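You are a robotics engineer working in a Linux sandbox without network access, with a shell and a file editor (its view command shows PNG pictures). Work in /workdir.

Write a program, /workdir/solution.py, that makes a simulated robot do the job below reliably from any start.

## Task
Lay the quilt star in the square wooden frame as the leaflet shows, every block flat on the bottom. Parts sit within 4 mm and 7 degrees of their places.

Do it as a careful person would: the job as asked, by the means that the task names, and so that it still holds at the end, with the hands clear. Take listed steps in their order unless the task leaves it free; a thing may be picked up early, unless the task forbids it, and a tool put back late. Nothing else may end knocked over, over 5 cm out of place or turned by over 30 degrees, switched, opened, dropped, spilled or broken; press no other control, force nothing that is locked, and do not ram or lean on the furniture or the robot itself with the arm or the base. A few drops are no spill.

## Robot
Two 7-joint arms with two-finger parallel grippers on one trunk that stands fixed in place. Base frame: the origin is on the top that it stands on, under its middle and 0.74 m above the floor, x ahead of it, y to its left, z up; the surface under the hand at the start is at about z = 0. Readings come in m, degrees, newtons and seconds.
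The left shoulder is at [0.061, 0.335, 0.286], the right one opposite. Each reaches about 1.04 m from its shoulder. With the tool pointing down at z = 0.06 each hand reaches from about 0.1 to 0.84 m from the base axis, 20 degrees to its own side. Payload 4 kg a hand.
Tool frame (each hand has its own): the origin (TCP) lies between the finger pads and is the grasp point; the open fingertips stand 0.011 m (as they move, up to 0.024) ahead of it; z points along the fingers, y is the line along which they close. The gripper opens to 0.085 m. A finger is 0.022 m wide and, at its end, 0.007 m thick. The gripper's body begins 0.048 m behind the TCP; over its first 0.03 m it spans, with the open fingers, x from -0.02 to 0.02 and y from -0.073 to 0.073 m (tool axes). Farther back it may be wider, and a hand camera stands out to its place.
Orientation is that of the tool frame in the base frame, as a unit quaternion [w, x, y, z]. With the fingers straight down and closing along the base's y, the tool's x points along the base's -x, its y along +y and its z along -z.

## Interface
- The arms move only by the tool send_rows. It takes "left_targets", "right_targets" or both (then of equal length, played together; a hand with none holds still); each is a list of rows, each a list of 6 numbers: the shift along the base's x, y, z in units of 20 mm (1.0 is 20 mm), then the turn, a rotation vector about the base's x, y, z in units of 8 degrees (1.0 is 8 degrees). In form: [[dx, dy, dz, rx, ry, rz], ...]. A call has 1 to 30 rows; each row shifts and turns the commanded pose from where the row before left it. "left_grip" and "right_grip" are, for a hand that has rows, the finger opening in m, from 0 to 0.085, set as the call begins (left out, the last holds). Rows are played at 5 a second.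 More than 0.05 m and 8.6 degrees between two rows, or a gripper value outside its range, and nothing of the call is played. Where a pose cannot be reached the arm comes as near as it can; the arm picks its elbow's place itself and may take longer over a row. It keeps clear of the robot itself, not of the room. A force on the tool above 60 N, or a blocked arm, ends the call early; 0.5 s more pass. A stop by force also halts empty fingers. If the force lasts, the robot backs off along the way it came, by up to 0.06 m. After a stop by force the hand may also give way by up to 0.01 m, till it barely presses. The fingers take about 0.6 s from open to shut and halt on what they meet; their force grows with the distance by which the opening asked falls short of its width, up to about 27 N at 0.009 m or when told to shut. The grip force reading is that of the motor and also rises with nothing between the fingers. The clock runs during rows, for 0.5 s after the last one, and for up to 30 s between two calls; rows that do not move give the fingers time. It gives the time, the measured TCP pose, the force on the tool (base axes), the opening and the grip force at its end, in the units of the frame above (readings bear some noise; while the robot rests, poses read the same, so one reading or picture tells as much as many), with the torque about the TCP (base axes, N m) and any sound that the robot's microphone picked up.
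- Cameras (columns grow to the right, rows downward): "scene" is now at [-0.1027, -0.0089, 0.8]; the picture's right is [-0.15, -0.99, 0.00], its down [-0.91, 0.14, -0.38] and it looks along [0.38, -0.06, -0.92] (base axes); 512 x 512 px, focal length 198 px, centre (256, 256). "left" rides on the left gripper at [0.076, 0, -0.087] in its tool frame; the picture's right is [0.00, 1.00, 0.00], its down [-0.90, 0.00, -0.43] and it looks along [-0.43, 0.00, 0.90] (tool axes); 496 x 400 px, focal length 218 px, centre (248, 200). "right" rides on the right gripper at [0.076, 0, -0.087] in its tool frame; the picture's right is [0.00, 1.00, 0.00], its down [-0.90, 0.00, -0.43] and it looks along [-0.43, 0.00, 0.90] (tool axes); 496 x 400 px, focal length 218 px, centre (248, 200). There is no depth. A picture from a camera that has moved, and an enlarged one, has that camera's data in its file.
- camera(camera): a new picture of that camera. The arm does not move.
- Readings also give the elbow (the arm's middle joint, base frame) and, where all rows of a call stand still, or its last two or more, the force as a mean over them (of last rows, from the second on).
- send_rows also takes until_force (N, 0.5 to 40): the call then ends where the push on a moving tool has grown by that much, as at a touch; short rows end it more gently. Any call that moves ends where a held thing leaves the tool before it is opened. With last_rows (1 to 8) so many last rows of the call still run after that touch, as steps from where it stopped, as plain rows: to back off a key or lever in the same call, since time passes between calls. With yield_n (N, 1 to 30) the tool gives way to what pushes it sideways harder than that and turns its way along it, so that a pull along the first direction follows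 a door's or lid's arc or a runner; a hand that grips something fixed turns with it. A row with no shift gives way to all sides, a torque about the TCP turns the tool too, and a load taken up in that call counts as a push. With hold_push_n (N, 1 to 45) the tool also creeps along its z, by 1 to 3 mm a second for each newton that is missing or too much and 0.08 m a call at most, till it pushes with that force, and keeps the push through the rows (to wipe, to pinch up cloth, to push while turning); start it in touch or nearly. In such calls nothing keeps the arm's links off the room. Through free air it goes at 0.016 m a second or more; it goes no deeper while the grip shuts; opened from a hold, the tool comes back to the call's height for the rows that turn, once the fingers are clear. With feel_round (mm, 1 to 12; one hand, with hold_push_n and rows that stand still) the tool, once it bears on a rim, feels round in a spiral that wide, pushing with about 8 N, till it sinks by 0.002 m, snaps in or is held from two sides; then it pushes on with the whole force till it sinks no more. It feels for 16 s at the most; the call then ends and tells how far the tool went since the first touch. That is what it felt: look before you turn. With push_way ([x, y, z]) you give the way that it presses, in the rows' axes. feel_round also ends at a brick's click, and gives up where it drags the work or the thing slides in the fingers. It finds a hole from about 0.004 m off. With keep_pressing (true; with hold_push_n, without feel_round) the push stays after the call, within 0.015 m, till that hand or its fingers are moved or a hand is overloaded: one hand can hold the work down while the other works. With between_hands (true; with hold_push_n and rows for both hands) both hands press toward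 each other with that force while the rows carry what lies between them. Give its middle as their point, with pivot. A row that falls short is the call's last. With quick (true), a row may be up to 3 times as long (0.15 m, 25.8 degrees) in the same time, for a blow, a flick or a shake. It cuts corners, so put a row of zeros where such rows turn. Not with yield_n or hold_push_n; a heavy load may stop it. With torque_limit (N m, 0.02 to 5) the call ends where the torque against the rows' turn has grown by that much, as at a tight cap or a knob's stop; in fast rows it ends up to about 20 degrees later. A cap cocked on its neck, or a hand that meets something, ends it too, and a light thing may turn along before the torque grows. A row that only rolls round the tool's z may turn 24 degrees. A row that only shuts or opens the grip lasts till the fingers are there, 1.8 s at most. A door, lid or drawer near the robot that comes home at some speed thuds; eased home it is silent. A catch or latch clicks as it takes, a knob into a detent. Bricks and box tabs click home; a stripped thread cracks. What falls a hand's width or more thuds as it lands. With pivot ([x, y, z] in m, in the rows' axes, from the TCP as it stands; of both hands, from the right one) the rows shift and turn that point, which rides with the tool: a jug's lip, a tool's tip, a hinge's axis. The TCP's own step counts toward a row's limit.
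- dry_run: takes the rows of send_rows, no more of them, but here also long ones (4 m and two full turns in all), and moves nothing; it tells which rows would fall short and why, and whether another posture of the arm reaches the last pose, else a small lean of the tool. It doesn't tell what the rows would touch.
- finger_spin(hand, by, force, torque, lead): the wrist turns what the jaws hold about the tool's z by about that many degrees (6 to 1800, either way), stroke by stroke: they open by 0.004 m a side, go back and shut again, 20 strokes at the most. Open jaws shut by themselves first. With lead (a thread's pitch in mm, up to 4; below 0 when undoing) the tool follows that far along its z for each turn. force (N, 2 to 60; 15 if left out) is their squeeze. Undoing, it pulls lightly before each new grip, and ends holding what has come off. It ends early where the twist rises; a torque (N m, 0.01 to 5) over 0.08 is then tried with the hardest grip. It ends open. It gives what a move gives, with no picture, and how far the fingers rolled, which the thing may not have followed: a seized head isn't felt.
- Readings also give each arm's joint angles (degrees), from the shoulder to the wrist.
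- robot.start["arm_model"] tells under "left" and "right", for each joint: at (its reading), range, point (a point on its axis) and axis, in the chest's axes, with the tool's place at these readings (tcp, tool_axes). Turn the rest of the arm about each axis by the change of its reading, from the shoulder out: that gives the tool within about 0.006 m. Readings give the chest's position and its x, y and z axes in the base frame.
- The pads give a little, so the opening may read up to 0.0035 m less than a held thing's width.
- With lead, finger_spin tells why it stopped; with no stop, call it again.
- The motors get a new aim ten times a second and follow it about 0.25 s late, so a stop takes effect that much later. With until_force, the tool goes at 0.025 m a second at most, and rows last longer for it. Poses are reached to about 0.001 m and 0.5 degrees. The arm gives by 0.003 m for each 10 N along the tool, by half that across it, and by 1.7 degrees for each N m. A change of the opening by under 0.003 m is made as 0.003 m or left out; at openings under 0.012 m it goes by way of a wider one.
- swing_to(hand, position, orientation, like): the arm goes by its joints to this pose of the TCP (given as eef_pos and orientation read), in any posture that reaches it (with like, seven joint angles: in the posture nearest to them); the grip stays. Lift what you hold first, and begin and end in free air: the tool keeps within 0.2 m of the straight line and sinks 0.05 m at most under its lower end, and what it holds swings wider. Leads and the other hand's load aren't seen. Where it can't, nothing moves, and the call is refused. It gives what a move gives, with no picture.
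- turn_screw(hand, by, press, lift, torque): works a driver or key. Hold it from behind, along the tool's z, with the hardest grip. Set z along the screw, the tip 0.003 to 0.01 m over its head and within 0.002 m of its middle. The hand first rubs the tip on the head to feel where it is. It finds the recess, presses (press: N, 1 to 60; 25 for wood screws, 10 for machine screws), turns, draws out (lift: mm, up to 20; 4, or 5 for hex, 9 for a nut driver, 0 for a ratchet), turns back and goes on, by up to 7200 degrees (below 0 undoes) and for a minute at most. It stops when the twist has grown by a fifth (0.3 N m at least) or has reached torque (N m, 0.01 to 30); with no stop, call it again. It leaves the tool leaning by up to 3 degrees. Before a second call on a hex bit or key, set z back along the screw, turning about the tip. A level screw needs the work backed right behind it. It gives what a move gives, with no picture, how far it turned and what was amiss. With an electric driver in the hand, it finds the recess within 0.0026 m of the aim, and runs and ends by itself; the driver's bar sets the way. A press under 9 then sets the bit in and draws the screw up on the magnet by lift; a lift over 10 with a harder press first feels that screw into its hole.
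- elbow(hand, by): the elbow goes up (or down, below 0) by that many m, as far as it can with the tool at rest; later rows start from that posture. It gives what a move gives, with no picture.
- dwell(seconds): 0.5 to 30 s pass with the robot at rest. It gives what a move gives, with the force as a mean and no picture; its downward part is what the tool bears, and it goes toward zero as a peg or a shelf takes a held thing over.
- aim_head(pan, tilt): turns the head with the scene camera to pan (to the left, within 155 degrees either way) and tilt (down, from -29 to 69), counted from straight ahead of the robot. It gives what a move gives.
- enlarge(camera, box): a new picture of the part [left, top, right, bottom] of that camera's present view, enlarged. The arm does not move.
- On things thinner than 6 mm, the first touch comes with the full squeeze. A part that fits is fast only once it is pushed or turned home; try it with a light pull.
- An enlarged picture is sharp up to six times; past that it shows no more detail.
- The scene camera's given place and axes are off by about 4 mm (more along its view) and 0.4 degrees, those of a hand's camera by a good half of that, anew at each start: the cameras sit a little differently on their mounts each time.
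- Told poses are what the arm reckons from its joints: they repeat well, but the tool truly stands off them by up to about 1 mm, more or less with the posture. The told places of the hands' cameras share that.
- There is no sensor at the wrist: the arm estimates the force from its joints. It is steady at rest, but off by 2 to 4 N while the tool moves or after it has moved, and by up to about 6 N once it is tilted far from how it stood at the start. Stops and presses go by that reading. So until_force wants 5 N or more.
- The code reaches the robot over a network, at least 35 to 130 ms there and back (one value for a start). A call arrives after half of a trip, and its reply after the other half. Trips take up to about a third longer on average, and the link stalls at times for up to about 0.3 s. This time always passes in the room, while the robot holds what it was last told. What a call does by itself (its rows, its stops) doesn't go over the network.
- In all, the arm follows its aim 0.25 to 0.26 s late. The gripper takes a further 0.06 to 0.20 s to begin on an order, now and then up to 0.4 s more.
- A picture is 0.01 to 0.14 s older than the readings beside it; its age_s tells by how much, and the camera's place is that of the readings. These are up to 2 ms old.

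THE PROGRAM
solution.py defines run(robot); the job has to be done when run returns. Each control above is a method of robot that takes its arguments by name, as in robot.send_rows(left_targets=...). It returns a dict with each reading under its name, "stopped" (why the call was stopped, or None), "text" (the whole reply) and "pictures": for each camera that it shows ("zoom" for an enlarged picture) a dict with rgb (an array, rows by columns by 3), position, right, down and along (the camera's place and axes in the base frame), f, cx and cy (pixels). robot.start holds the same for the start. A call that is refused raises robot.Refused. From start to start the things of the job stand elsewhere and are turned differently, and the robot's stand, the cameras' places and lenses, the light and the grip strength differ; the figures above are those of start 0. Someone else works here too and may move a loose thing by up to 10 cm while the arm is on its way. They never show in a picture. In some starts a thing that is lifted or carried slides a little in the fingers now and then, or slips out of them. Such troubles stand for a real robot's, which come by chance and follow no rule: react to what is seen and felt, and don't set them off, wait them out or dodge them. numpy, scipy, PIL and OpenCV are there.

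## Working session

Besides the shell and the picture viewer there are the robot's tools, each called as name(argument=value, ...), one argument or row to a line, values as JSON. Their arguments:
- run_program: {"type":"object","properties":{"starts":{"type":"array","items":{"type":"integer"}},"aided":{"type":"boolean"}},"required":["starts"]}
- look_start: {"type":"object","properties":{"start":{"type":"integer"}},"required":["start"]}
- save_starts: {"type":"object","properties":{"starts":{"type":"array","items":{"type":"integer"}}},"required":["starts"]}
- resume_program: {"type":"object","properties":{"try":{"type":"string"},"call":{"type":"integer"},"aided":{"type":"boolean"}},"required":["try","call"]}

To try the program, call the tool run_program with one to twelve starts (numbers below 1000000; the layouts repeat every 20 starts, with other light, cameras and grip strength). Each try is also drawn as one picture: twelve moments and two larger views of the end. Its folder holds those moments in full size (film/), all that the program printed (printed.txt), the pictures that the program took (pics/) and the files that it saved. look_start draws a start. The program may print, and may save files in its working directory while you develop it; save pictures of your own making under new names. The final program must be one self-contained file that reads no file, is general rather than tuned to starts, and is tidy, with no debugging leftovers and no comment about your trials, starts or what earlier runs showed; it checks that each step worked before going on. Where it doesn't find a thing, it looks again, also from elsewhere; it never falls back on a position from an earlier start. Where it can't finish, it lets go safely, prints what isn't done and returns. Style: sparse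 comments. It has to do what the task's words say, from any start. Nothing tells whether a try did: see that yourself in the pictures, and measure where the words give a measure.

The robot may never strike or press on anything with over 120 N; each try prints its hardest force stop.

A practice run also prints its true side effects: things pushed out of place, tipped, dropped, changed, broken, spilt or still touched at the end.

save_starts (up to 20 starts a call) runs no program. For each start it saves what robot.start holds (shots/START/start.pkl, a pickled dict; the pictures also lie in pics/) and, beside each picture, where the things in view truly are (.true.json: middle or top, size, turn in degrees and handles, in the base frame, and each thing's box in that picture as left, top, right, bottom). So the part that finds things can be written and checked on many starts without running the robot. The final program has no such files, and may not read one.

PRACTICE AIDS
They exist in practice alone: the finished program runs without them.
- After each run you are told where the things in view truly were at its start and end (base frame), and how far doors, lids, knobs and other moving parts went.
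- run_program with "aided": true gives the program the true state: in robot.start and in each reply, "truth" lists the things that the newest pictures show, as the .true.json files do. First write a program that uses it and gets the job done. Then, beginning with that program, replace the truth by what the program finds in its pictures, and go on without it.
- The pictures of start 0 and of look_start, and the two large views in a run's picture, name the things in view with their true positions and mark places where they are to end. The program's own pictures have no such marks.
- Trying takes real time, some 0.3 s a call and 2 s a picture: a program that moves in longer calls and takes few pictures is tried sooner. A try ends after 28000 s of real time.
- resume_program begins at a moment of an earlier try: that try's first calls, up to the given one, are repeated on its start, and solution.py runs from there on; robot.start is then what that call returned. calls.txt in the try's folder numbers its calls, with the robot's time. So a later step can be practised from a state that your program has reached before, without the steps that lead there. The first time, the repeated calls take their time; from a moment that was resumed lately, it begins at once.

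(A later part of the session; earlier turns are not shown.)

```bash
cd /workdir && sed -n 560,1005p solution.py
```

```text
    told = [(e.view.eye, e.view.axes) for e in edges]

    def residuals(x):
        parts = []
        for e, (eye, axes), wobble in zip(edges, told, x[9:].reshape(-1, 6)):
            e.view.eye, e.view.axes = eye, axes
            e.view.correct(x[:6] + wobble)
            parts.append(e.misfit(frame.moved([x[6], x[7], 0], [0, 0, x[8]])))
        return np.concatenate(parts)

    spread = [3 * MM] * 3 + [0.004] * 3 + [0.02, 0.02, 0.1] + ([0.3 * MM] * 3 + [0.0005] * 3) * len(edges)
    x = np.zeros(len(spread))
    for noise in (5 * MM, 1 * MM, 0.3 * MM):
        x = least_squares(residuals, x, spread, noise)
    return x[:6], frame.moved([x[6], x[7], 0], [0, 0, x[8]])


def colour_masks(kind, view):
    """Guesses at which pixels are of the kind."""
    logs = np.log(cv2.GaussianBlur(view.rgb, (0, 0), 0.7) + 6.0)
    warm, gold = logs[..., 0] - logs[..., 1], logs[..., 1] - logs[..., 2]
    if kind == "square":
        return [warm < -0.16]
    if kind == "yellow":
        return [(gold > 0.58) & (warm < 0.55) & (warm > 0.1)]
    if kind == "red":
        return [(warm > 0.6) & (gold < 0.45)]
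    if kind == "frame":
        return [(logs[..., 1] < level) & (warm > 0.12) & (warm < 0.55) & (gold > 0.05) & (gold < 0.5)
                for level in np.arange(4.2, 5.0, 0.08)]
    pale = (np.abs(warm) < 0.25) & (np.abs(gold) < 0.3)
    return [pale & (logs[..., 2] > level) for level in np.arange(4.6, 5.5, 0.06)]


def fill(shape, pixels):
    hull = cv2.convexHull(np.round(np.clip(pixels, -1000, 1000) * 16).astype(np.int32))
    return cv2.fillConvexPoly(np.zeros(shape, np.uint8), hull, 1, shift=4)


def best_match(blob, origin, view, rest, corners):
    """The yaw and place at which the given corners of a resting body cover a blob best."""
    rows, columns = np.nonzero(blob)
    middle = origin + np.array([columns.mean(), rows.mean()]) + 0.5
    place = view.unproject(middle, rest.pos[2])
    span = rest.shape.radius * view.scale(place)
    shrink = min(1.0, 20 / span)
    half = int(1.4 * span * shrink) + 3
    small = cv2.resize(blob.astype(np.float32), None, fx=shrink, fy=shrink, interpolation=cv2.INTER_AREA)
    small = cv2.copyMakeBorder(small, half, half, half, half, cv2.BORDER_CONSTANT, value=0)
    best = (-1.0, None)
    for yaw in np.arange(0, SYMMETRY[rest.kind] if rest.tilt < 1 else 360, 7.5):
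        body = Body(rest.kind, place, turn(yaw) @ rest.rot)
        stamp = fill((2 * half + 1,) * 2, (view.project(body.world(corners)) - middle) * shrink + half)
        rim = cv2.dilate(stamp, np.ones((5, 5), np.uint8)) - stamp
        template = stamp / max(stamp.sum(), 1) - 0.4 * rim / max(rim.sum(), 1)
        _, score, _, at = cv2.minMaxLoc(cv2.matchTemplate(small, template.astype(np.float32), cv2.TM_CCORR))
        if score > best[0]:
            pixel = origin + (np.array(at) + 0.5) / shrink
            best = (score, Body(rest.kind, view.unproject(pixel, rest.pos[2]), body.rot))
    return best


def blobs(kind, view, z, wanted, least=0.35):
    """Patches of the kind's colour and about its size, as (mask, origin, pixels of one such thing)."""
    single = kind in ("triangle", "frame")
    seen = []
    for mask in colour_masks(kind, view):
        mask = cv2.morphologyEx(mask.astype(np.uint8), cv2.MORPH_OPEN, np.ones((3, 3), np.uint8))
        _, labels, stats, middles = cv2.connectedComponentsWithStats(mask)
        for label in 1 + np.flatnonzero(stats[1:, 4] > 30):
            place = view.unproject(middles[label] + 0.5, z)
            if spacing(place, view.eye) > 1.5 * view.eye[2] + 0.1 or not wanted(place):
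                continue
            left, top, width, height = stats[label, :4]
            blob = labels[top:top + height, left:left + width] == label
            if kind == "frame":
                blob = fill(blob.shape, np.argwhere(blob)[:, ::-1]) > 0
            pixels = view.project(Body(kind, place, np.eye(3)).corners).astype(np.float32)
            area = max(cv2.contourArea(cv2.convexHull(pixels)), 1)
            size = blob.sum() / area
            if least < size < (1.5 if single else 5) and not any(
                    spacing(place, p) < 4 * MM and abs(size - s) < 0.12 for p, s in seen):
                seen.append((place, size))
                yield blob, np.array([left, top]), area


def distinct(found):
    kept = []
    for body, agreement in sorted(found, key=lambda item: -item[1]):
        if all(spacing(body.pos, other.pos) > 22 * MM for other, _ in kept):
            kept.append((body, agreement))
    return kept


def detect(kind, view, floor=TRAY_FLOOR / 2, wanted=lambda place: True, others=()):
    """All things of a kind that lie flat in a view, as (body, share of its edges found), the surest first."""
    rest = Body.flat(kind, (0, 0), 0, floor)
    stamps = [rest.shape.corners]
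    if kind == "triangle":
        stamps.append(ring(OUTLINE[kind], HEIGHT[kind] / 2))
    found = []
    for (blob, origin, area), corners in itertools.product(blobs(kind, view, rest.pos[2], wanted), stamps):
        for _ in range(1 if kind in ("triangle", "frame") else 4):
            if blob.sum() < 0.35 * area:
                break
            score, body = best_match(blob, origin, view, rest, corners)
            if score < 0.45:
                break
            spread = (0.02, 0.02, 0.003, 0, 0, 0.5)
            body, agreement, in_view = fit(body, [view], spread, 0.15 * body.shape.radius, others)
            if kind == "frame":
                starts = [body] + (shifted(body) if agreement > 0.45 else [])
                body, agreement, in_view = max((body, agreement, in_view * brown_share(body, view, others)),
                                               *(fit_rim(start, view, spread, 4 * MM, others) for start in starts),
                                               key=evidence)
            if agreement > 0.6 and agreement * in_view > (0.56 if kind == "frame" else 0.45):
                found.append((body, agreement * in_view))
            stamp = fill(blob.shape, view.project(body.corners) - origin)
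            blob = blob & (cv2.dilate(stamp, np.ones((3, 3), np.uint8)) == 0)
    return distinct(found)


def refit_on_edge(body, views, others):
    """The best fit of a block that stands about where `body` does, on any of its sides."""
    kind, plane = body.kind, bearing(body.rot[:, 2]) + 90
    long_sides = np.linalg.norm(np.roll(OUTLINE[kind], -1, 0) - OUTLINE[kind], axis=1) > 10 * MM
    results = []
    for normal, floor, slide in itertools.product(outward_normals(OUTLINE[kind])[long_sides],
                                                  (TRAY_FLOOR / 2, FRAME_FLOOR), np.arange(-2, 3) * 7 * MM):
        rot = turn(plane) @ turn(90, (1, 0, 0)) @ turn(-90 - bearing(normal))
        start = Body.standing(kind, body.pos + slide * heading(plane), rot, floor)
        results.append(fit(start, views, (0.02, 0.02, 0.003, 0, 0, 0.5), 6 * MM, others))
    return fit(max(results, key=evidence)[0], views, ANY_POSE, 2 * MM, others)


def guess_on_edge(views, wanted):
    """Guesses at a triangle on edge from one sloping side, since the other may lie in the shade."""
    rest = Body.standing("triangle", (0, 0), turn(90, (1, 0, 0)), TRAY_FLOOR)
    side = np.vstack([ring(OUTLINE["triangle"][1:3], z * HEIGHT["triangle"]) for z in (-0.5, 0.5)])
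    matches = [best_match(blob, origin, view, rest, side)
               for view in views for blob, origin, _ in blobs("triangle", view, rest.pos[2], wanted, 0.15)]
    return [body for body, score in distinct([match[::-1] for match in matches]) if score > 0.6]


def locate(kind, views, wanted, others, hints=()):
    """Like `detect`, for unknown blocks that may lean on something or stand on edge."""
    turns = [np.eye(3)] + [turn(tilt, heading(FACINGS[kind][0] + angle))
                           for tilt in (25, 55, 90) for angle in range(0, SYMMETRY[kind], 45)]
    rests = [Body.standing(kind, (0, 0), rot, TRAY_FLOOR) for rot in turns]
    twins = [other for other in others if other.kind == kind]
    results = []

    def new(body):
        return (wanted(body.pos) and body.pos[0] < FAR_EDGE
                and all(np.linalg.norm(body.pos - twin.pos) > 14 * MM for twin in twins))

    def keep(body, agreement, in_view):
        propped = any(other.distance(body.pos) < body.shape.radius for other in others)
        if new(body) and body.foot > -6 * MM and (propped or body.foot < FRAME_FLOOR + 5 * MM):
            flip = turn(180 * (body.rot[2, 2] < 0), (0, 1, 0))
            results.append((Body(kind, body.pos, body.rot @ flip), agreement * in_view))

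    for view in views:
        guesses = [best_match(blob, origin, view, rest, rest.shape.corners)
                   for blob, origin, _ in blobs(kind, view, rests[0].pos[2], wanted) for rest in rests]
        guesses.sort(key=lambda guess: -guess[0])
        guesses = [body for score, body in guesses if score > 0.4 and new(body)][:5]
        for guess in guesses + [body for body, _ in detect(kind, view, wanted=wanted, others=others) if new(body)]:
            guess = fit(guess, [view], (0.02, 0.02, 0.001, 0.2, 0.2, 0.5), 5 * MM, others)[0]
            for lift in (-4, 4, 12, 20, 28, 36):
                place = view.unproject(view.project(guess.pos), guess.pos[2] + lift * MM)
                keep(*fit(Body(kind, place, guess.rot), views, ANY_POSE, 5 * MM, others))
        if any(sureness > 0.9 for _, sureness in results):
            return distinct(results)
    for hint in hints:
        keep(*fit(hint, views, ANY_POSE, 5 * MM, others))
    upright = [body for body in [*hints, *(body for body, _ in distinct(results)[:3])] if body.tilt > 45]
    if kind == "triangle":
        upright += list(filter(new, guess_on_edge(views, wanted)))[:4]
    for body in upright:
        keep(*refit_on_edge(body, views, others))
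    return distinct(results)


def bare_spots(views):
    """Places on the table or in a tray, as rows of x, y and the radius of plain wood around them."""
    cell = 2 * MM
    xs, ys = np.arange(0.05, 0.56, cell), np.arange(-0.6, 0.6, cell)
    grid = np.stack([*np.meshgrid(xs, ys, indexing="ij"), np.full((len(xs), len(ys)), TRAY_FLOOR / 2)], -1)
    plain = np.zeros(grid.shape[:2], bool)
    for view in views:
        pixels = view.project(grid)
        logs = cv2.GaussianBlur(np.log(view.sample(pixels) + 6), (0, 0), 0.8)
        warm, gold = logs[..., 0] - logs[..., 1], logs[..., 1] - logs[..., 2]
        plain |= (((pixels > 4) & (pixels < view.size - 4)).all(-1) & (np.hypot(*np.gradient(logs[..., 2])) < 0.05)
                  & (warm > 0.02) & (warm < 0.35) & (gold > 0.04) & (gold < 0.5))
    radius = ndimage.distance_transform_edt(np.pad(plain, 1))[1:-1, 1:-1] * cell
    spots = np.dstack([grid[..., :2], radius])[::6, ::6].reshape(-1, 3)
    return spots[spots[:, 2] > 25 * MM]


# ---------------------------------------------------------------- moving

UPPER_ARM, FOREARM, HAND_LENGTH = 0.4208, 0.3143, 0.3095
JOINT_SIGNS = {"left": (-1, 1, 1, 1, 1, 1, 1), "right": (1, 1, -1, 1, -1, 1, -1)}
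SHOULDER = {"left": np.array([0.06, 0.33, 0.286]), "right": np.array([0.06, -0.33, 0.286])}
REST = {"left": np.array([0.21, 0.62, 0.18]), "right": np.array([0.49, -0.43, 0.17])}
NEAREST, FARTHEST, WRIST_ROLL, WRIST_BEND = 0.275, 0.71, 135, 112
RIGHT_LIMIT = -0.46  # a wall stands on that side
TRAVEL_HEIGHT = 0.105
MOST_LAG = (3 * MM, 3 * MM, 3 * MM, 1.5)


class Trouble(Exception):
    """A step did not work."""


def wrist_of(pos, rot):
    return pos - HAND_LENGTH * rot[:, 2]


class Arm:
    def __init__(self, robot, side):
        self.robot, self.side, self.shoulder = robot, side, SHOULDER[side]
        self.camera_error = None
        self.held, self.taken_at = None, None
        self.lag = np.zeros(4)
        self.resting = self.halted = False
        self.failures = []
        self._read(robot.start, aim_there=True)
        self.lens = View(robot.start["pictures"][side])
        self.lens.eye, self.lens.axes = self.rot.T @ (self.lens.eye - self.pos), self.rot.T @ self.lens.axes

    def _read(self, reply, aim_there):
        w, x, y, z = reply[self.side + "_orientation"]
        self.pos = np.array(reply[self.side + "_eef_pos"], float)
        self.rot = Rotation.from_quat([x, y, z, w]).as_matrix()
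        self.gap, self.elbow = reply[self.side + "_finger_gap"], reply[self.side + "_elbow"]
        if aim_there:
            self.aim = (self.pos, self.rot)

    def azimuth(self, pos):
        return bearing(pos - self.shoulder)

    def roll(self, pos, rot):
        return wrap(facing_of(rot) - self.azimuth(wrist_of(pos, rot)))

    def elbow_for(self, wrist, swing=0.0):
        """The elbow's place, swung to the right from the top of its circle."""
        span, along = np.linalg.norm(wrist - self.shoulder), unit(wrist - self.shoulder)
        ahead = (UPPER_ARM ** 2 + span ** 2 - FOREARM ** 2) / (2 * span)
        outward = turn(swing, along) @ unit(UP - along[2] * along)
        return self.shoulder + ahead * along + np.sqrt(max(UPPER_ARM ** 2 - ahead ** 2, 0)) * outward

    def posture(self, pos, rot):
        """The joint angles with the elbow up."""
        wrist = wrist_of(pos, rot)
        elbow = self.elbow_for(wrist)
        angles, axes = [], np.eye(3)
        for link in (elbow - self.shoulder, wrist - elbow, rot[:, 2]):
            link = axes.T @ unit(link)
            angles += [bearing(link), np.degrees(np.arccos(np.clip(link[2], -1, 1)))]
            axes = axes @ turn(angles[-2]) @ turn(angles[-1], (0, 1, 0))
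        return np.array(angles + [bearing(-axes.T @ rot[:, 0])]) * JOINT_SIGNS[self.side]

    def strain(self, pos, rot):
        """Zero for an easy pose; more near the arm's limits, the trunk or the room, and where a move has failed."""
        wrist, camera, roll = wrist_of(pos, rot), pos + rot @ CAMERA, self.roll(pos, rot)
        span = spacing(wrist, self.shoulder)
        if (not NEAREST - 0.005 < span < FARTHEST or abs(roll) > WRIST_ROLL or camera[2] < 0.07
                or slant_of(rot) > MOST_SLANT + 1 or wrist[1] < min(RIGHT_LIMIT, pos[1] - 0.03)
                or pos[0] > FAR_EDGE + 0.02 + 0.2 * pos[2]):
            return np.inf
        elbow = self.elbow_for(wrist, 0.33 * roll + 60 * rot[:, 2] @ heading(self.azimuth(wrist) + 90))
        hand = pos + np.array([(0, 0.04, -0.07), (0, -0.04, -0.07), (0.06, 0, -0.09), (0, 0, -0.2)]) @ rot.T
        room = min(spacing(point, post) for point in hand for post in (*SHOULDER.values(), (0.01, 0))) - 0.085
        room = min(room, *((spacing(wrist, shoulder) - 0.14) / 3 for shoulder in SHOULDER.values()))
        if room < 0 or unit(wrist - elbow) @ rot[:, 2] < np.cos(np.radians(WRIST_BEND)):
            return np.inf
        excess = (span - 0.66) / 2, 0.03 - room, camera[0] - 0.535, wrist[0] - 0.5, 2 * (RIGHT_LIMIT - elbow[1])
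        failed = sum(cost for p, r, cost in self.failures if spacing(p, pos) < 15 * MM and np.trace(r.T @ rot) > 2.98)
        return (max(0, abs(roll) - 70) / 50) ** 2 + slant_of(rot) / 10 + 60 * np.maximum(excess, 0).sum() + failed

    def failure(self, pose, why, cost=15):
        self.failures.append((*pose, cost))
        return Trouble(why)

    def line(self, start, pos, rot, step=0.04):
        """Poses along a straight line, bent around the shoulder, with the wrist turned the way that it can go."""
        begin, turned = start
        first, last = facing_of(turned), facing_of(rot)
        wrists = wrist_of(*start), wrist_of(pos, rot)
        sweep = wrap(last - first)
        if abs(sweep) > 30:
            before, after = (self.azimuth(wrist) for wrist in wrists)
            sweep = after + wrap(last - after) - before - wrap(first - before)
        slant = turn(-first) @ turned
        tilt = Rotation.from_matrix(turn(-last) @ rot @ slant.T).as_rotvec()
        nearest = min(NEAREST + 0.01, *(spacing(wrist, self.shoulder) for wrist in wrists))
        count = int(max(np.linalg.norm(pos - begin) / step, np.hypot(sweep, np.degrees(np.linalg.norm(tilt))) / 8)) + 1
        while True:
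            poses = []
            for share in np.arange(1, count + 1) / count:
                p = begin + share * (pos - begin)
                r = turn(first + share * sweep) @ Rotation.from_rotvec(share * tilt).as_matrix() @ slant
                wrist = wrist_of(p, r)
                poses.append((p + max(0, nearest - spacing(wrist, self.shoulder)) * heading(self.azimuth(wrist)), r))
            if np.linalg.norm(np.diff([begin] + [p for p, _ in poses], axis=0), axis=1).max() < 0.048:
                return poses
            count += 1

    def route(self, pos, rot, height=TRAVEL_HEIGHT, step=0.04):
        """Up to `height`, across, and down."""
        poses = [self.aim]
        if self.aim[0][2] < height - 2 * MM:
            poses += self.line(self.aim, at_height(self.aim[0], height), self.aim[1], 0.02)
            poses.append(poses[-1])
        poses += self.line(poses[-1], at_height(pos, max(height, pos[2])), rot, step)
        if pos[2] < height - 0.1 * MM:
            poses += [poses[-1]] + self.line(poses[-1], pos, rot, 0.02)
        return poses[1:]

    def _rows(self, poses):
        return [[*map(float, (p - before) / 0.02),
                 *map(float, Rotation.from_matrix(r @ turned.T).as_rotvec(degrees=True) / 8)]
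                for (before, turned), (p, r) in zip([self.aim] + poses, poses)]

    def can_follow(self, poses):
        every = len(poses) // 30 + 1
        rows = self._rows(poses[(len(poses) - 1) % every::every])
        text = self.robot.dry_run(**{self.side + "_targets": rows})["text"]
        if "fall short" in text:
            self.failures.append((*poses[-1], 30))
        return "fall short" not in text

    def follow(self, poses, gap=None, **options):
        """Returns why the arm was stopped, or None."""
        self.resting = False
        if gap is not None:
            options[self.side + "_grip"] = float(np.clip(gap, 0, 0.085))
        for first in range(0, len(poses), 30):
            part = poses[first:first + 30]
            reply = self.robot.send_rows(**{self.side + "_targets": self._rows(part)}, **options)
            self.aim = part[-1]
            self._read(reply, aim_there=bool(reply["stopped"]))
            if reply["stopped"]:
                return reply["stopped"]
            if np.linalg.norm(self.pos - self.aim[0]) > 8 * MM:
                self.aim = (self.pos, self.rot)
                return "the arm fell short"
        return None

    def go(self, poses, gap=None):
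        stopped = self.follow(poses, gap)
        if stopped and "left the tool" in stopped:
            raise Trouble("a block slipped out")
        if stopped:
            self.halted = True
            raise self.failure(poses[-1], stopped)

    def travel(self, route, gap=None):
        """Goes somewhere empty-handed, and raises the elbow again if it has sagged."""
        self.go(route, gap)
        if np.linalg.norm(self.pos - self.aim[0]) > 3 * MM:
            self.aim = (self.pos, self.aim[1])
        sag = self.elbow_for(wrist_of(*self.aim))[2] - self.elbow[2]
        if sag > 0.04 and abs(self.roll(*self.aim)) < 60 and slant_of(self.rot) < 20:
            reply = self.robot.elbow(hand=self.side, by=float(sag))
            self._read(reply, aim_there=bool(reply["stopped"]))

    def lead(self, targets, step, force):
        """Takes the held block through the targets, allowing for the arm's lag."""
        poses = [self.aim]
        for target in targets:
            goal = tool_for(self.held, target.moved(self.lag[:3], np.radians(self.lag[3]) * UP))
            poses += self.line(poses[-1], *goal, step)
        return self.follow(poses[1:], until_force=force)

    def settle(self, target, force):
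        """Works off what the joints' friction leaves between the held block and a target."""
        for _ in range(4):
            load = self.load
            miss = np.append(target.pos - load.pos, wrap(target.yaw - load.yaw))
            if np.hypot(*miss[:2]) < 0.5 * MM and abs(miss[2]) < 1 * MM and abs(miss[3]) < 0.45:
                break
            self.lag = np.clip(self.lag + 0.9 * miss, -np.array(MOST_LAG), MOST_LAG)
            stopped = self.lead([target], 0.003, force)
            if stopped:
                return stopped
        return None

    def grip(self, gap):
        self.follow([self.aim], gap)

    def release(self):
        self.held = None
        self.grip(self.gap + 7 * MM)
        self.back_off()

    def way_back(self, pos, rot):
        return self.line((pos, rot), pos - 24 * MM * rot[:, 2], rot, 0.007)

    def back_off(self):
        self.go(self.way_back(*self.aim))

    def get_clear(self):
        """Finds a way up from where the arm came to a halt."""
        for shift in [0] + [0.06 * heading(angle) for angle in range(0, 360, 45)]:
            line = self.line(self.aim, at_height(self.aim[0] + shift, max(self.aim[0][2], 0.12)), self.aim[1], 0.015)
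            if self.can_follow(line):
                self.halted = False
                return self.go(line)

    def swing(self, pos, rot):
        x, y, z, w = map(float, Rotation.from_matrix(rot).as_quat())
        try:
            reply = self.robot.swing_to(hand=self.side, position=[*map(float, pos)],
                                        orientation=[w, x, y, z], like=[*map(float, self.posture(pos, rot))])
        except self.robot.Refused:
            return False
        self._read(reply, aim_there=True)
        return not reply["stopped"]

    def rest_pose(self):
        return REST[self.side], tool(self.azimuth(REST[self.side]))

    def rest(self):
        if not self.resting:
            self.travel(self.route(*self.rest_pose()))
            self.resting = True

    def look(self, point=None, radius=None):
        """A picture from the hand camera, enlarged around a point if one is given."""
        if point is None:
            picture = self.robot.camera(camera=self.side)["pictures"][self.side]
        else:
            box = self.lens.box(self.rot.T @ (point - self.pos), radius)
            picture = self.robot.enlarge(camera=self.side, box=box)["pictures"]["zoom"]
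        view = View(picture, hand_parts(self.pos, self.rot, self.gap))
        return view if self.camera_error is None else view.correct(self.camera_error)

    @property
    def load(self):
        return self.held.out_of(self.pos, self.rot)
```

```bash
cd /workdir && sed -n 1005,1654p solution.py
```

```text
# ---------------------------------------------------------------- the job

CARRY_FOOT = 56 * MM
EMPTY = 5 * MM
LEANS = (0, 10, -10, 20, -20, 30, 38, 45)
BY_WAY_OF_A_REGRIP = 25.0
PATIENCE = 100  # steps without a further block laid
AS_TAKEN = (3 * MM, 0.5 * MM, 0.5 * MM, 0.003, 0.005, 0.01)
SLID = (0.01, 0.5 * MM, 0.01, 0.02, 0.3, 0.02)
NEARLY_KNOWN = (2 * MM, 2 * MM, 0, 0, 0, 0.05)

Grasp = namedtuple("Grasp", "cost arm block held opening blocker")


def way_in(goal, obstacles):
    """(shift, height) pairs: at each level, the shift that is farthest from what begins there. Last, the seat."""
    steps = np.arange(-16, 17) * 0.25 * MM
    shifts = np.array([(x, y, 0) for x in steps for y in steps])
    sizes = np.linalg.norm(shifts, axis=1)
    near = [(round(body.top - goal.foot, 3), gaps(goal, body, shifts)) for body in obstacles]
    near = [(level, gap) for level, gap in near if gap.min() < 3 * MM]
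    stages = []
    for level in sorted({level for level, _ in near}, reverse=True):
        room = np.min([gap + (1 * MM if top > level else 0) for top, gap in near if top >= level], axis=0)
        stages.append((shifts[np.argmax(np.minimum(room, 2.5 * MM) - 0.1 * sizes)], level + 2.5 * MM))
    return stages + [(np.zeros(3), 3 * MM)]


def clearance(pos, rot, gap, others):
    """How far the fingers keep from the table or the nearest of the others, and which that is."""
    points = finger_points(gap) @ rot.T + pos
    rooms = [(body.distance(points).min(), body) for body in others
             if body.kind == "wall" or spacing(body.pos, pos) < 0.08 + body.shape.radius]
    return min(rooms + [(points[:, 2].min(), None)], key=lambda room: room[0])


def opening_for(held, pos, rot, others):
    """The opening that keeps best clear of a block and its neighbours, as (room, nearest neighbour, opening)."""
    best = (-np.inf, None, 0.0)
    for spare in (5 * MM, 3.5 * MM, 2 * MM):
        opening = np.ptp(held.corners[:, 1]) + 2 * spare
        room, nearest = clearance(pos, rot, opening, others)
        if min(room, spare) > best[0] + 0.3 * MM:
            best = (min(room, spare), nearest, opening)
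    return best


def backed_off(grasp, room):
    """The tool's pose on its way to a grasp, with the fingertips that far from the block."""
    pos, rot = tool_for(grasp.held, grasp.block)
    away = unit(UP - rot[2, 1] * rot[:, 1])
    reach = (grasp.block.corners @ away).max() - ((finger_points(grasp.opening) @ rot.T + pos) @ away).min()
    return pos + (reach + room) * away, rot


class Quilt:
    def __init__(self, robot):
        self.robot = robot
        self.arms = [Arm(robot, side) for side in SHOULDER]
        self.frame = None
        self.laid = {}  # by (kind, quarter), in the frame's axes
        self.loose = []
        self.lost = []  # where they were last known to be
        self.vacant = []  # finds that a closer look did not bear out
        self.spots = np.zeros((0, 3))
        self.surveyed = False
        self.inspected = True
        self.head_view = None
        self.head_shift = np.zeros(3)
        self.patience, self.setback = PATIENCE, None

    # What is where

    def in_place(self):
        return [body.out_of(self.frame.pos, self.frame.rot) for body in self.laid.values()]

    def bodies(self, without=None):
        return [body for body in self.loose if body is not without] + self.in_place() + walls(self.frame)

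    def known(self, kind):
        return [body for body in self.loose + self.lost + self.in_place() if body.kind == kind]

    def open_quarters(self, kind):
        return [quarter for quarter in range(4) if (kind, quarter) not in self.laid]

    def over_frame(self, point, margin=0.0):
        return np.abs(self.frame.local(point)[:2]).max() < FRAME_HALF + margin

    def set_frame(self, frame):
        self.frame = like(frame, self.frame or frame)

    def file(self, block):
        """Counts a block as laid if it lies flat on a free seat, else as loose."""
        local = block.into(self.frame.pos, self.frame.rot)
        for quarter in self.open_quarters(block.kind):
            place = seat(block.kind, quarter)
            if (spacing(local.pos, place.pos) < 3 * MM and abs(local.pos[2] - place.pos[2]) < 2.5 * MM
                    and abs(wrap(local.yaw - place.yaw, SYMMETRY[block.kind])) < 5 and block.tilt < 3):
                self.laid[block.kind, quarter] = local
                return
        self.loose.append(block)

    def lose(self, block):
        self.loose.remove(block)
        self.lost.append(block)

    def loosen(self, block):
        """Counts a block as loose even if it lies on its seat."""
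        for key, other in zip(list(self.laid), self.in_place()):
            if np.allclose(other.pos, block.pos):
                del self.laid[key]
                self.loose.append(block)

    def note(self, found):
        """Adds the surest finds that are not known yet, up to four of a kind in all."""
        for body, sureness in distinct(found):
            known = self.known(body.kind)
            doubted = [other for other in self.vacant if other.kind == body.kind]
            if len(known) < 4 and sureness > 0.7 and all(
                    spacing(body.pos, other.pos) > 22 * MM for other in known + doubted):
                unclear = not body.examined and (body.tilt > 1 or self.over_frame(body.pos, 15 * MM))
                (self.lost if unclear else self.loose).append(body)

    def head_look(self, point, radius):
        view = View(self.robot.enlarge(camera="scene", box=self.head_view.box(point, radius))["pictures"]["zoom"])
        view.eye += self.head_shift
        return view

    def survey(self):
        """Finds the frame and the loose blocks with the head camera; what it cannot see is remembered."""
        for arm in sorted(self.arms, key=lambda arm: arm.resting):
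            arm.rest()
        if self.head_view is None:
            self.robot.aim_head(pan=0, tilt=62)
            self.head_view = View(self.robot.camera(camera="scene")["pictures"]["scene"])
        views = [self.head_look(np.array([0.3, y, 0]), 0.27) for y in (0.3, -0.03, -0.36)]
        frames = distinct([item for view in views for item in detect("frame", view, 0.0, others=self.in_place())])
        if not frames and not self.surveyed:
            frames = self.seek_frame()
        if frames:
            frame = Body.flat("frame", frames[0][0].pos, frames[0][0].yaw, 0.0)
            away = spacing(frame.pos, self.frame.pos) if self.surveyed else np.inf
            if away > 6 * MM:
                self.inspected = False
            if away > 25 * MM:
                self.set_frame(frame)
        before, self.loose = self.loose, []
        for kind in ORDER:
            self.note([(body, 2.0 if body.examined else 0.71) for body in before if body.kind == kind]
                      + [item for view in views for item in detect(kind, view)])
        self.spots = bare_spots(views)
        self.surveyed = True
        return views

    def seek_frame(self):
        for angle, y in itertools.product((0, 90), (0.0, 0.15, -0.15)):
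            view = self.overlook(self.arms[0], np.array([0.35, y, 0.0]), angle, 0.21, 0.4)
            frames = detect("frame", view, 0.0)
            if frames:
                return frames
        raise Trouble("the frame was not found")

    def search(self, kind):
        """Looks with the hand cameras at what the head cannot see, then for a block that does not lie flat."""
        count = len(self.known(kind))

        def turned_up():
            return len(self.known(kind)) > count

        views = self.survey()
        views += [self.head_look(body.pos, 0.13) for body in self.vacant[:3]]
        viewpoints = ((0.35, 0.40, 100), (0.34, 0.36, -60), (0.25, 0.1, -110), (0.42, 0.25, 0))
        arms = self.arms if kind in ("square", "yellow") else self.arms[::-1]
        for arm, (x, y, facing) in itertools.product(arms, viewpoints):
            if turned_up():
                return
            self.make_way(arm)
            side = np.sign(arm.shoulder[1])
            route = arm.route(np.array([x, side * y, 0.19]), tool(side * facing, 15))
            if arm.strain(*route[-1]) < 8 and arm.can_follow(route):
                arm.travel(route, 0.085)
                views.append(arm.look())
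                self.note(detect(kind, views[-1], others=self.bodies()))
        if not turned_up():
            self.note([item for view in views
                       for item in locate(kind, [view], lambda place: 0 < place[0] < FAR_EDGE, self.bodies())])
        if not turned_up():
            self.vacant = []
            self.patience -= PATIENCE // 5
            raise Trouble(f"a {kind} block was not found")

    def frame_lost(self):
        self.surveyed = False
        return Trouble("the frame is not where it was")

    def measure_frame(self, view, also=()):
        level = Body.flat("frame", self.frame.pos, self.frame.yaw, 0.0)
        others = self.in_place() + self.loose + list(also)

        def fit_from(start):
            return fit_rim(start, view, (0.004, 0.004, 0.001, 0, 0, 0.03), 5 * MM, others)

        frame, agreement, in_view = fit_from(level)
        if agreement < 0.75:
            rivals = [Body.flat("frame", body.pos, body.yaw, 0.0) for body, _ in detect("frame", view, 0.0)]
            pushed, better, shown = max(map(fit_from, shifted(level) + rivals), key=evidence)
            if better > agreement + 0.15 and better * shown > 1.3 * agreement * in_view:
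                frame, agreement = pushed, better
        if agreement < 0.35 or spacing(frame.pos, level.pos) > 25 * MM:
            raise self.frame_lost()
        self.set_frame(frame)

    def overlook(self, arm, place, angle, height, radius):
        """A view from over a place, or from as near as the arm gets, with the hand at an angle to the arm."""
        for ahead, share in itertools.product((0, 0.04, 0.08, 0.12), (1, 0.5)):
            pos = at_height(place, height) + ahead * heading(0)
            facing = arm.azimuth(pos) + share * angle
            pos -= 0.025 * heading(facing)
            span = spacing(pos, arm.shoulder)
            pos += (np.clip(span, NEAREST, 0.67) - span) * heading(arm.azimuth(pos))
            route = arm.route(pos, tool(facing))
            if arm.strain(pos, tool(facing)) < 8 and arm.can_follow(route):
                arm.travel(route, 0.085 if arm.gap < 0.03 else None)
                break
        return arm.look(place, radius)

    def make_way(self, arm):
        """Rests the other arm, and sees to it that this one's camera is calibrated."""
        for other in self.arms:
            if other is not arm:
                other.rest()
        if arm.camera_error is not None:
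            return
        views = [self.overlook(arm, self.frame.pos, angle * np.sign(arm.shoulder[1]), height, 0.15)
                 for angle, height in ((90, 0.2), (0, 0.16), (-90, 0.2))]
        arm.camera_error, frame = calibrate(views)
        if arm.camera_error is None:
            raise self.frame_lost()
        shift = frame.pos - self.frame.pos
        if not self.head_shift.any() and np.linalg.norm(shift) < 22 * MM:
            self.head_shift = shift
            self.spots[:, :2] += shift[:2]
            for body in self.loose:
                body.pos += shift
        self.set_frame(frame)

    def inspect(self):
        """Measures the frame and all that has been laid in it."""
        arm = min(self.arms, key=lambda arm: arm.resting)
        self.make_way(arm)
        angle = np.clip(wrap(facing_of(arm.rot) - arm.azimuth(self.frame.pos)), -100, 100)
        view = self.overlook(arm, self.frame.pos, angle, 0.16, 0.135)
        self.measure_frame(view)
        self.inspected = True
        for key in list(self.laid):
            before = self.laid.pop(key).out_of(self.frame.pos, self.frame.rot)
            body, agreement, in_view = fit(before, [view], NEARLY_KNOWN, 3 * MM, self.bodies())
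            if in_view < 0.2:
                self.file(before)
            elif agreement > 0.6:
                self.file(body)
            else:
                self.lost.append(before)

    def on_a_floor(self, body, views, others, slack, least):
        """The block as lying flat on the table, in a tray or in the frame, or None if that agrees too little."""
        options = [(least, None)]
        for floor in (FRAME_FLOOR,) if self.over_frame(body.pos) else (0.0, TRAY_FLOOR):
            level = floor + HEIGHT[body.kind] / 2
            if body.tilt < 9 and abs(level - body.pos[2]) < slack:
                place = views[0].unproject(views[0].project(body.pos), level)
                flat, agreement, _ = fit(Body.flat(body.kind, place, body.yaw, floor), views, LYING, 2 * MM, others)
                options.append((agreement - 10 * abs(level - body.pos[2]), flat))
        return max(options, key=lambda option: option[0])[1]

    def look_around(self, arm, block):
        """Looks from three sides; returns what is most like the block near its place, and how sure that is."""
        views = [self.overlook(arm, block.pos, angle, 0.15, 0.13) for angle in (-75, 0, 75)]
        for other in [body for body in self.loose if spacing(body.pos, block.pos) < 0.09 and not body.examined]:
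            body, agreement, in_view = fit_lying(other, views, self.bodies(without=other))
            if agreement > 0.6:
                other.pos, other.rot = body.pos, body.rot
            elif in_view > 0.3:
                self.lose(other)
        others = self.bodies()
        body, sureness, in_view = fit_lying(block, views, others)
        if sureness < 0.8 or in_view < 0.4 or body.tilt > 1 or any(
                np.linalg.norm(body.pos - other.pos) < 14 * MM for other in others if other.kind == body.kind):
            found = locate(block.kind, views, lambda place: spacing(place, block.pos) < 0.14, others, [block])
            body, sureness = found[0] if found else (block, 0.0)
        return self.on_a_floor(body, views, others, 5 * MM, sureness - 0.15) or body, sureness

    def relocate(self):
        """Finds a block that fell, was moved or was not made out."""
        block = self.lost[-1]
        arm = min(self.arms, key=lambda arm: abs(spacing(block.pos, arm.shoulder) - 0.45) + 0.15 * arm.resting)
        self.make_way(arm)
        self.lost.pop()
        body, sureness = self.look_around(arm, block)
        if 0.4 < sureness < 0.9 and spacing(body.pos, block.pos) > 0.04:
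            body, sureness = self.look_around(arm, body)
        if sureness > 0.58:
            body.examined = True
            self.file(body)
        else:
            self.vacant.append(block)
            self.search(block.kind)

    # Choosing

    def grasps(self, block, holds, penalty=0):
        others = self.bodies(without=block)
        found = []
        for held in holds:
            pos, rot = tool_for(held, block)
            costs = [(arm.strain(pos, rot) + 0.7 * arm.resting + penalty, arm) for arm in self.arms]
< truncated lines 318-341 >
...or goal in goals]
        return min(costs), goals[int(np.argmin(costs))]

    def direct_ways(self, block, quarters):
        """For each quarter, the cheapest (cost, grasp) that takes the block there in one go."""
        grasps = self.grasps(block, [side_hold(block.kind, facing, 0) for facing in FACINGS[block.kind]])
        ways = []
        for quarter in quarters:
            options = [(grasp.cost + self.best_turn(grasp.arm, grasp.held, quarter)[0], grasp)
                       for grasp in grasps if grasp.blocker is None]
            ways.append(min([(BY_WAY_OF_A_REGRIP, None)] + options, key=lambda way: way[0]))
        return ways

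    def choose(self, kind):
        """The next block, its grasp and its quarter; no grasp if it has to be set aside first."""
        quarters = self.open_quarters(kind)
        blocks = [body for body in self.loose if body.kind == kind]
        strays = [body for body in self.loose if self.over_frame(body.pos, 15 * MM)
                  or body.kind == kind and (body.tilt > 4 or body.foot > FRAME_FLOOR)]
        if strays:
            blocks = [max(strays, key=lambda body: body.top)]
            if blocks[0].kind != kind:
                return blocks[0], None, None
        ways = [self.direct_ways(block, quarters) for block in blocks]
        costs = np.array([[cost for cost, _ in row] for row in ways])
        if strays:
            costs += [30 * spacing(seat(kind, quarter).pos, self.frame.local(blocks[0].pos)) for quarter in quarters]
        row, column = min(zip(*linear_sum_assignment(costs)), key=lambda pair: costs[pair])
        return blocks[row], ways[row][column][1], quarters[column]

    # Taking

    def find_again(self, arm, block):
        """Measures a block from just above it; None if it does not lie as was thought."""
        views = [arm.look(block.pos, 0.07)]
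        others = self.bodies(without=block)
        if block.examined:
            body, agreement, in_view = fit(block, views, NEARLY_KNOWN, 3 * MM, others)
            return block if in_view < 0.3 else body if agreement > 0.5 else None
        body, agreement, in_view = fit_lying(block, views, others)
        flat = self.on_a_floor(body, views, others, 3 * MM, 0.8)
        clear = flat and agreement > 0.92 and in_view > 0.8 and block.kind != "triangle"
        if agreement > 0.5 and not clear and self.step_aside(arm):
            views.append(arm.look(body.pos, 0.06))
            body, agreement, in_view = fit_lying(body, views, others)
            flat = self.on_a_floor(body, views, others, 4 * MM, agreement - 0.15)
        return flat if agreement > 0.8 and in_view > 0.45 else None

    def step_aside(self, arm):
        """Shifts the hand for a view from another direction."""
        for angle in (180, 135, -135, 90, -90):
            pos = arm.aim[0] + 0.06 * heading(facing_of(arm.rot) + angle) + 0.02 * UP
            line = arm.line(arm.aim, pos, arm.aim[1], 0.02)
            if np.isfinite(arm.strain(pos, arm.aim[1])) and arm.can_follow(line):
                arm.go(line)
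                return True
        return False

    def within_reach(self, grasp):
        self.make_way(grasp.arm)
        route = grasp.arm.route(*backed_off(grasp, 28 * MM))
        return grasp.arm.can_follow(route + grasp.arm.line(route[-1], *tool_for(grasp.held, grasp.block)))

    def take(self, grasp):
        """Returns whether the block is in the hand; if not, the choice has to be made anew."""
        arm, block = grasp.arm, grasp.block
        arm.travel(arm.route(*backed_off(grasp, 28 * MM)), grasp.opening)
        found = self.find_again(arm, block)
        if found is None:
            self.lose(block)
            return False
        moved = spacing(found.pos, block.pos) > 15 * MM or abs(wrap(found.yaw - block.yaw)) > 8
        block.pos, block.rot = found.pos, found.rot
        if moved:
            return False
        pos, rot = tool_for(grasp.held, block)
        _, _, opening = opening_for(grasp.held, pos, rot, self.bodies(without=block))
        over = backed_off(grasp, 8 * MM)
        across = arm.line(arm.aim, *backed_off(grasp, 28 * MM), 0.02)
        arm.go(across + arm.line(across[-1], *over, 0.008), opening)
        if self.over_frame(block.pos, 0.04):
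            self.inspected = False
        stopped = arm.follow(arm.line(over, pos + 0.8 * (over[0] - arm.pos), rot, 0.004), until_force=8)
        if stopped and (arm.pos - pos) @ unit(over[0] - pos) > 3 * MM:
            self.lose(block)
            arm.back_off()
            raise arm.failure((pos, rot), "the fingers met something")
        arm.grip(0.0)
        if abs(arm.gap - np.ptp(grasp.held.corners[:, 1])) > 2.5 * MM:
            self.lose(block)
            arm.release()
            raise arm.failure((pos, rot), "the grip missed")
        middle = block.into(arm.pos, arm.rot).pos
        arm.held = Body(block.kind, (middle[0], grasp.held.pos[1], middle[2]), grasp.held.rot)
        arm.taken_at = (pos, rot)
        self.loose.remove(block)
        return True

    # Carrying and laying

    def carry_route(self, arm, target):
        height = max(arm.aim[0][2] - arm.held.out_of(*arm.aim).foot, tool_for(arm.held, target)[0][2] - target.foot)
        foot = max([CARRY_FOOT] + [body.top + 9 * MM for body in self.loose])
        return arm.route(*tool_for(arm.held, target), height + foot, 0.03)

    def measure_held(self, arm):
        """Finds how the block sits between the fingers; returns whether it was made out."""
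        before = arm.load
        view = arm.look(before.pos, 0.048)
        others = self.bodies()
        body, agreement, _ = fit(before, [view], AS_TAKEN, 3 * MM, others, arm.rot)
        if agreement < 0.88:
            starts = [before.moved(shift * MM * arm.rot[:, 0], pitch * arm.rot[:, 1])
                      for shift in (0, -6, 6) for pitch in (0, -0.3, 0.3)]
            slid, better, _ = max((fit(start, [view], SLID, 7 * MM, others, arm.rot) for start in starts),
                                  key=lambda result: result[1])
            if better > agreement + 0.1:
                body, agreement = slid, better
        if agreement > 0.6:
            arm.held = body.into(arm.pos, arm.rot)
        return agreement > 0.6

    def lay(self, arm, quarter):
        kind = arm.held.kind
        _, goal = self.best_turn(arm, arm.held, quarter)
        clear = max([body.top for body in self.laid.values()] + [FRAME_RIM / 2]) - goal.foot + 8 * MM
        stages = way_in(goal, list(self.laid.values()) + walls(Body("frame", np.zeros(3), np.eye(3))))

        def at(shift=0.0, height=0.0):
            return goal.moved(shift + height * UP).out_of(self.frame.pos, self.frame.rot)

        route = self.carry_route(arm, at(stages[0][0], clear))
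        if not arm.can_follow(route):
            raise Trouble("a seat is out of reach")
        arm.go(route)
        for attempt in range(4):
            if not self.measure_held(arm):
                raise Trouble("the block in the hand was not made out")
            self.measure_frame(arm.look(), [arm.load])
            pos, rot = tool_for(arm.held, at())
            if slant_of(rot) > 20 or clearance(pos, rot, arm.gap + 7 * MM, self.bodies())[0] < -0.5 * MM:
                raise Trouble("the block sits too badly in the fingers")
            nudge = 0.8 * MM * heading(goal.yaw + 90 + 180 * attempt) * (attempt > 1)
            force = 7 + 2 * attempt
            arm.lag = np.zeros(4)
            previous, stopped = stages[0][0], arm.lead([at(stages[0][0], clear)], 0.005, force)
            for shift, height in stages:
                shift = shift + nudge * (height > 3 * MM)
                stopped = (stopped or arm.lead([at(previous, height), at(shift, height)], 0.003, force)
                           or arm.settle(at(shift, height), force))
                previous = shift
            if not stopped:
                arm.lead([at(previous, -2.5 * MM)], 0.0013, force)
            local = arm.load.into(self.frame.pos, self.frame.rot)
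            if arm.gap < EMPTY:
                raise Trouble("the block slipped out")
            if local.pos[2] - goal.pos[2] < 2 * MM:
                self.laid[kind, quarter] = Body(kind, at_height(local.pos, goal.pos[2]), turn(local.yaw))
                self.inspected = False
                arm.release()
                return
            arm.go(arm.line(arm.aim, at_height(arm.aim[0], route[-1][0][2]), arm.aim[1], 0.006))
        for body in self.in_place():
            if gaps(at(), body, np.zeros((1, 3)))[0] < -1 * MM:
                self.loosen(body)
        self.inspected = False
        raise arm.failure(route[-1], "a block does not go in")

    def places_aside(self, arm):
        """Poses on bare wood for the held block, the handiest first."""
        block, others = arm.load, self.bodies()
        kind, radius = block.kind, block.shape.radius
        from_frame = radius + (0 if self.surveyed else 0.1)
        spots = []
        for x, y, bare in self.spots:
            place = np.array([x, y, 0.015])
            room = min([bare - radius] + [body.distance(place) - radius - 8 * MM for body in others])
            if room > -6 * MM and not self.over_frame(place, from_frame) and 0.2 < spacing(place, arm.shoulder) < 0.68:
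                spots.append((max(0, 8 * MM - room) * 500 + 3 * spacing(place, block.pos), place))
        spots = sorted(spots, key=lambda spot: spot[0])[:240:2]
        options = []
        for (cost, place), rot, yaw in itertools.product(spots, ways_down(arm.held), range(0, 360, 30)):
            target = Body.standing(kind, place, turn(block.yaw + yaw) @ rot, TRAY_FLOOR)
            pose = tool_for(arm.held, target)
            cost += arm.strain(*pose)
            if np.isfinite(cost):
                options.append((cost, target, pose))
        options.sort(key=lambda option: option[0])
        quarters = self.open_quarters(kind)
        rated = []
        for cost, target, pose in options[:20] + options[20::len(options) // 60 + 1]:
            if clearance(*pose, arm.gap + 7 * MM, others)[0] > 3 * MM:
                ways = self.direct_ways(Body.flat(kind, target.pos, target.yaw, TRAY_FLOOR), quarters)
                rated.append((cost + min(way[0] for way in ways), target))
        return [target for _, target in sorted(rated, key=lambda option: option[0])]

    def put_down(self, arm, depth):
        arm.follow(arm.line(arm.aim, arm.aim[0] - depth * UP, arm.aim[1], 0.003), until_force=6)
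        block = arm.load
        if block.tilt > 10 or block.foot > TRAY_FLOOR + 4 * MM:
            self.lost.append(block)
        else:
            self.loose.append(Body.flat(block.kind, block.pos, block.yaw, np.clip(block.foot, 0, TRAY_FLOOR)))
        arm.release()

    def set_aside(self, arm):
        """Puts the held block down where it is easy to take again."""
        for target in self.places_aside(arm)[:20]:
            route = self.carry_route(arm, target.moved(14 * MM * UP))
            pos, rot = tool_for(arm.held, target)
            way_out = arm.way_back(pos - TRAY_FLOOR * UP, rot)
            if arm.can_follow(route + way_out + [(at_height(way_out[-1][0], TRAVEL_HEIGHT), rot)]):
                arm.go(route)
                self.put_down(arm, 26 * MM)
                return
        self.put_down(arm, arm.load.foot + 5 * MM)
        raise arm.failure(arm.taken_at, "there is no free spot")

    def regrip(self, block):
        """Sets a block aside with any hold that there is room for, or first the block that is in the way."""
        self.survey()
        block = min(self.loose, key=lambda body: np.linalg.norm(body.pos - block.pos), default=None)
        if block is None or self.lost:
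            return
        for _ in range(3):
            grasp = next(filter(self.within_reach, self.all_grasps(block)[:12]), None)
            if grasp is None:
                raise Trouble(f"a {block.kind} block is out of reach")
            if grasp.blocker is None:
                break
            block = grasp.blocker
            self.loosen(block)
        if self.take(grasp):
            self.set_aside(grasp.arm)

    # The whole

    def unfold(self):
        """Brings both arms low and into the elbow-up posture."""
        for arm in self.arms:
            inward = max(0, arm.pos[0] - 0.38) * heading(arm.azimuth(arm.pos))
            arm.go(arm.line(arm.aim, at_height(arm.pos - inward, min(arm.pos[2], 0.21)), arm.rot))
        for arm in self.arms[::-1] + self.arms:
            if not arm.resting:
                arm.resting = arm.swing(*arm.rest_pose())

    def free_hands(self):
        for arm in self.arms:
            if arm.halted:
                arm.get_clear()
            if arm.held is not None:
                arm.grip(0.0)
                if arm.gap > EMPTY:
                    if arm.load.tilt < 20:
                        self.measure_held(arm)
                    self.set_aside(arm)
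                else:
                    self.lost.append(Body.flat(arm.held.kind, arm.load.pos, arm.load.yaw, TRAY_FLOOR))
                    self.inspected, arm.held = False, None

    def step(self):
        self.free_hands()
        kind = next((kind for kind in ORDER if self.open_quarters(kind)), None)
        if not self.surveyed:
            self.survey()
        elif self.lost:
            self.relocate()
        elif not self.inspected:
            self.inspect()
        elif not any(body.kind == kind for body in self.loose):
            self.search(kind)
        else:
            block, grasp, quarter = self.choose(kind)
            if grasp is None:
                self.regrip(block)
            elif self.within_reach(grasp) and self.take(grasp):
                self.lay(grasp.arm, quarter)

    def work(self):
        self.unfold()
        most = 0
        while (len(self.laid) < 16 or not self.inspected) and self.patience > 0:
            try:
                self.step()
            except (Trouble, self.robot.Refused) as trouble:
                self.setback = trouble
            self.patience = PATIENCE if len(self.laid) > most else self.patience - 1
            most = max(most, len(self.laid))

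    def finish(self):
        for arm in self.arms:
            try:
                if arm.held is not None:
                    self.put_down(arm, arm.load.foot + 5 * MM)
                arm.rest()
            except (Trouble, self.robot.Refused) as trouble:
                print(f"The {arm.side} arm did not get clear: {trouble}.")
        missing = [f"{len(self.open_quarters(kind))} {kind}" for kind in ORDER if self.open_quarters(kind)]
        if missing:
            print(f"Not done. Blocks not in their places: {', '.join(missing)}. Last setback: {self.setback}.")
        else:
            print("The star is laid." if self.inspected else "The star is laid, but the last look at it failed.")


def run(robot):
    quilt = Quilt(robot)
    try:
        quilt.work()
    finally:
        quilt.finish()
```

```bash
cd /workdir && for s in 110 113; do ls runs/020_start$s/pics | grep png | tail -8; done; cmp solution.py runs/020_start110/solution.py && echo same; ls start0/pics; cat start0/pics/000_scene.true.json 2>/dev/null | head -c 1200
```

```text
516_zoom.png
522_zoom.png
523_right.png
546_zoom.png
551_zoom.png
557_zoom.png
558_left.png
572_zoom.png
661_zoom.png
667_zoom.png
668_left.png
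683_zoom.png
686_zoom.png
692_zoom.png
693_left.png
710_zoom.png
same
000_left.json
000_left.png
000_right.json
000_right.png
000_scene.json
000_scene.png
```

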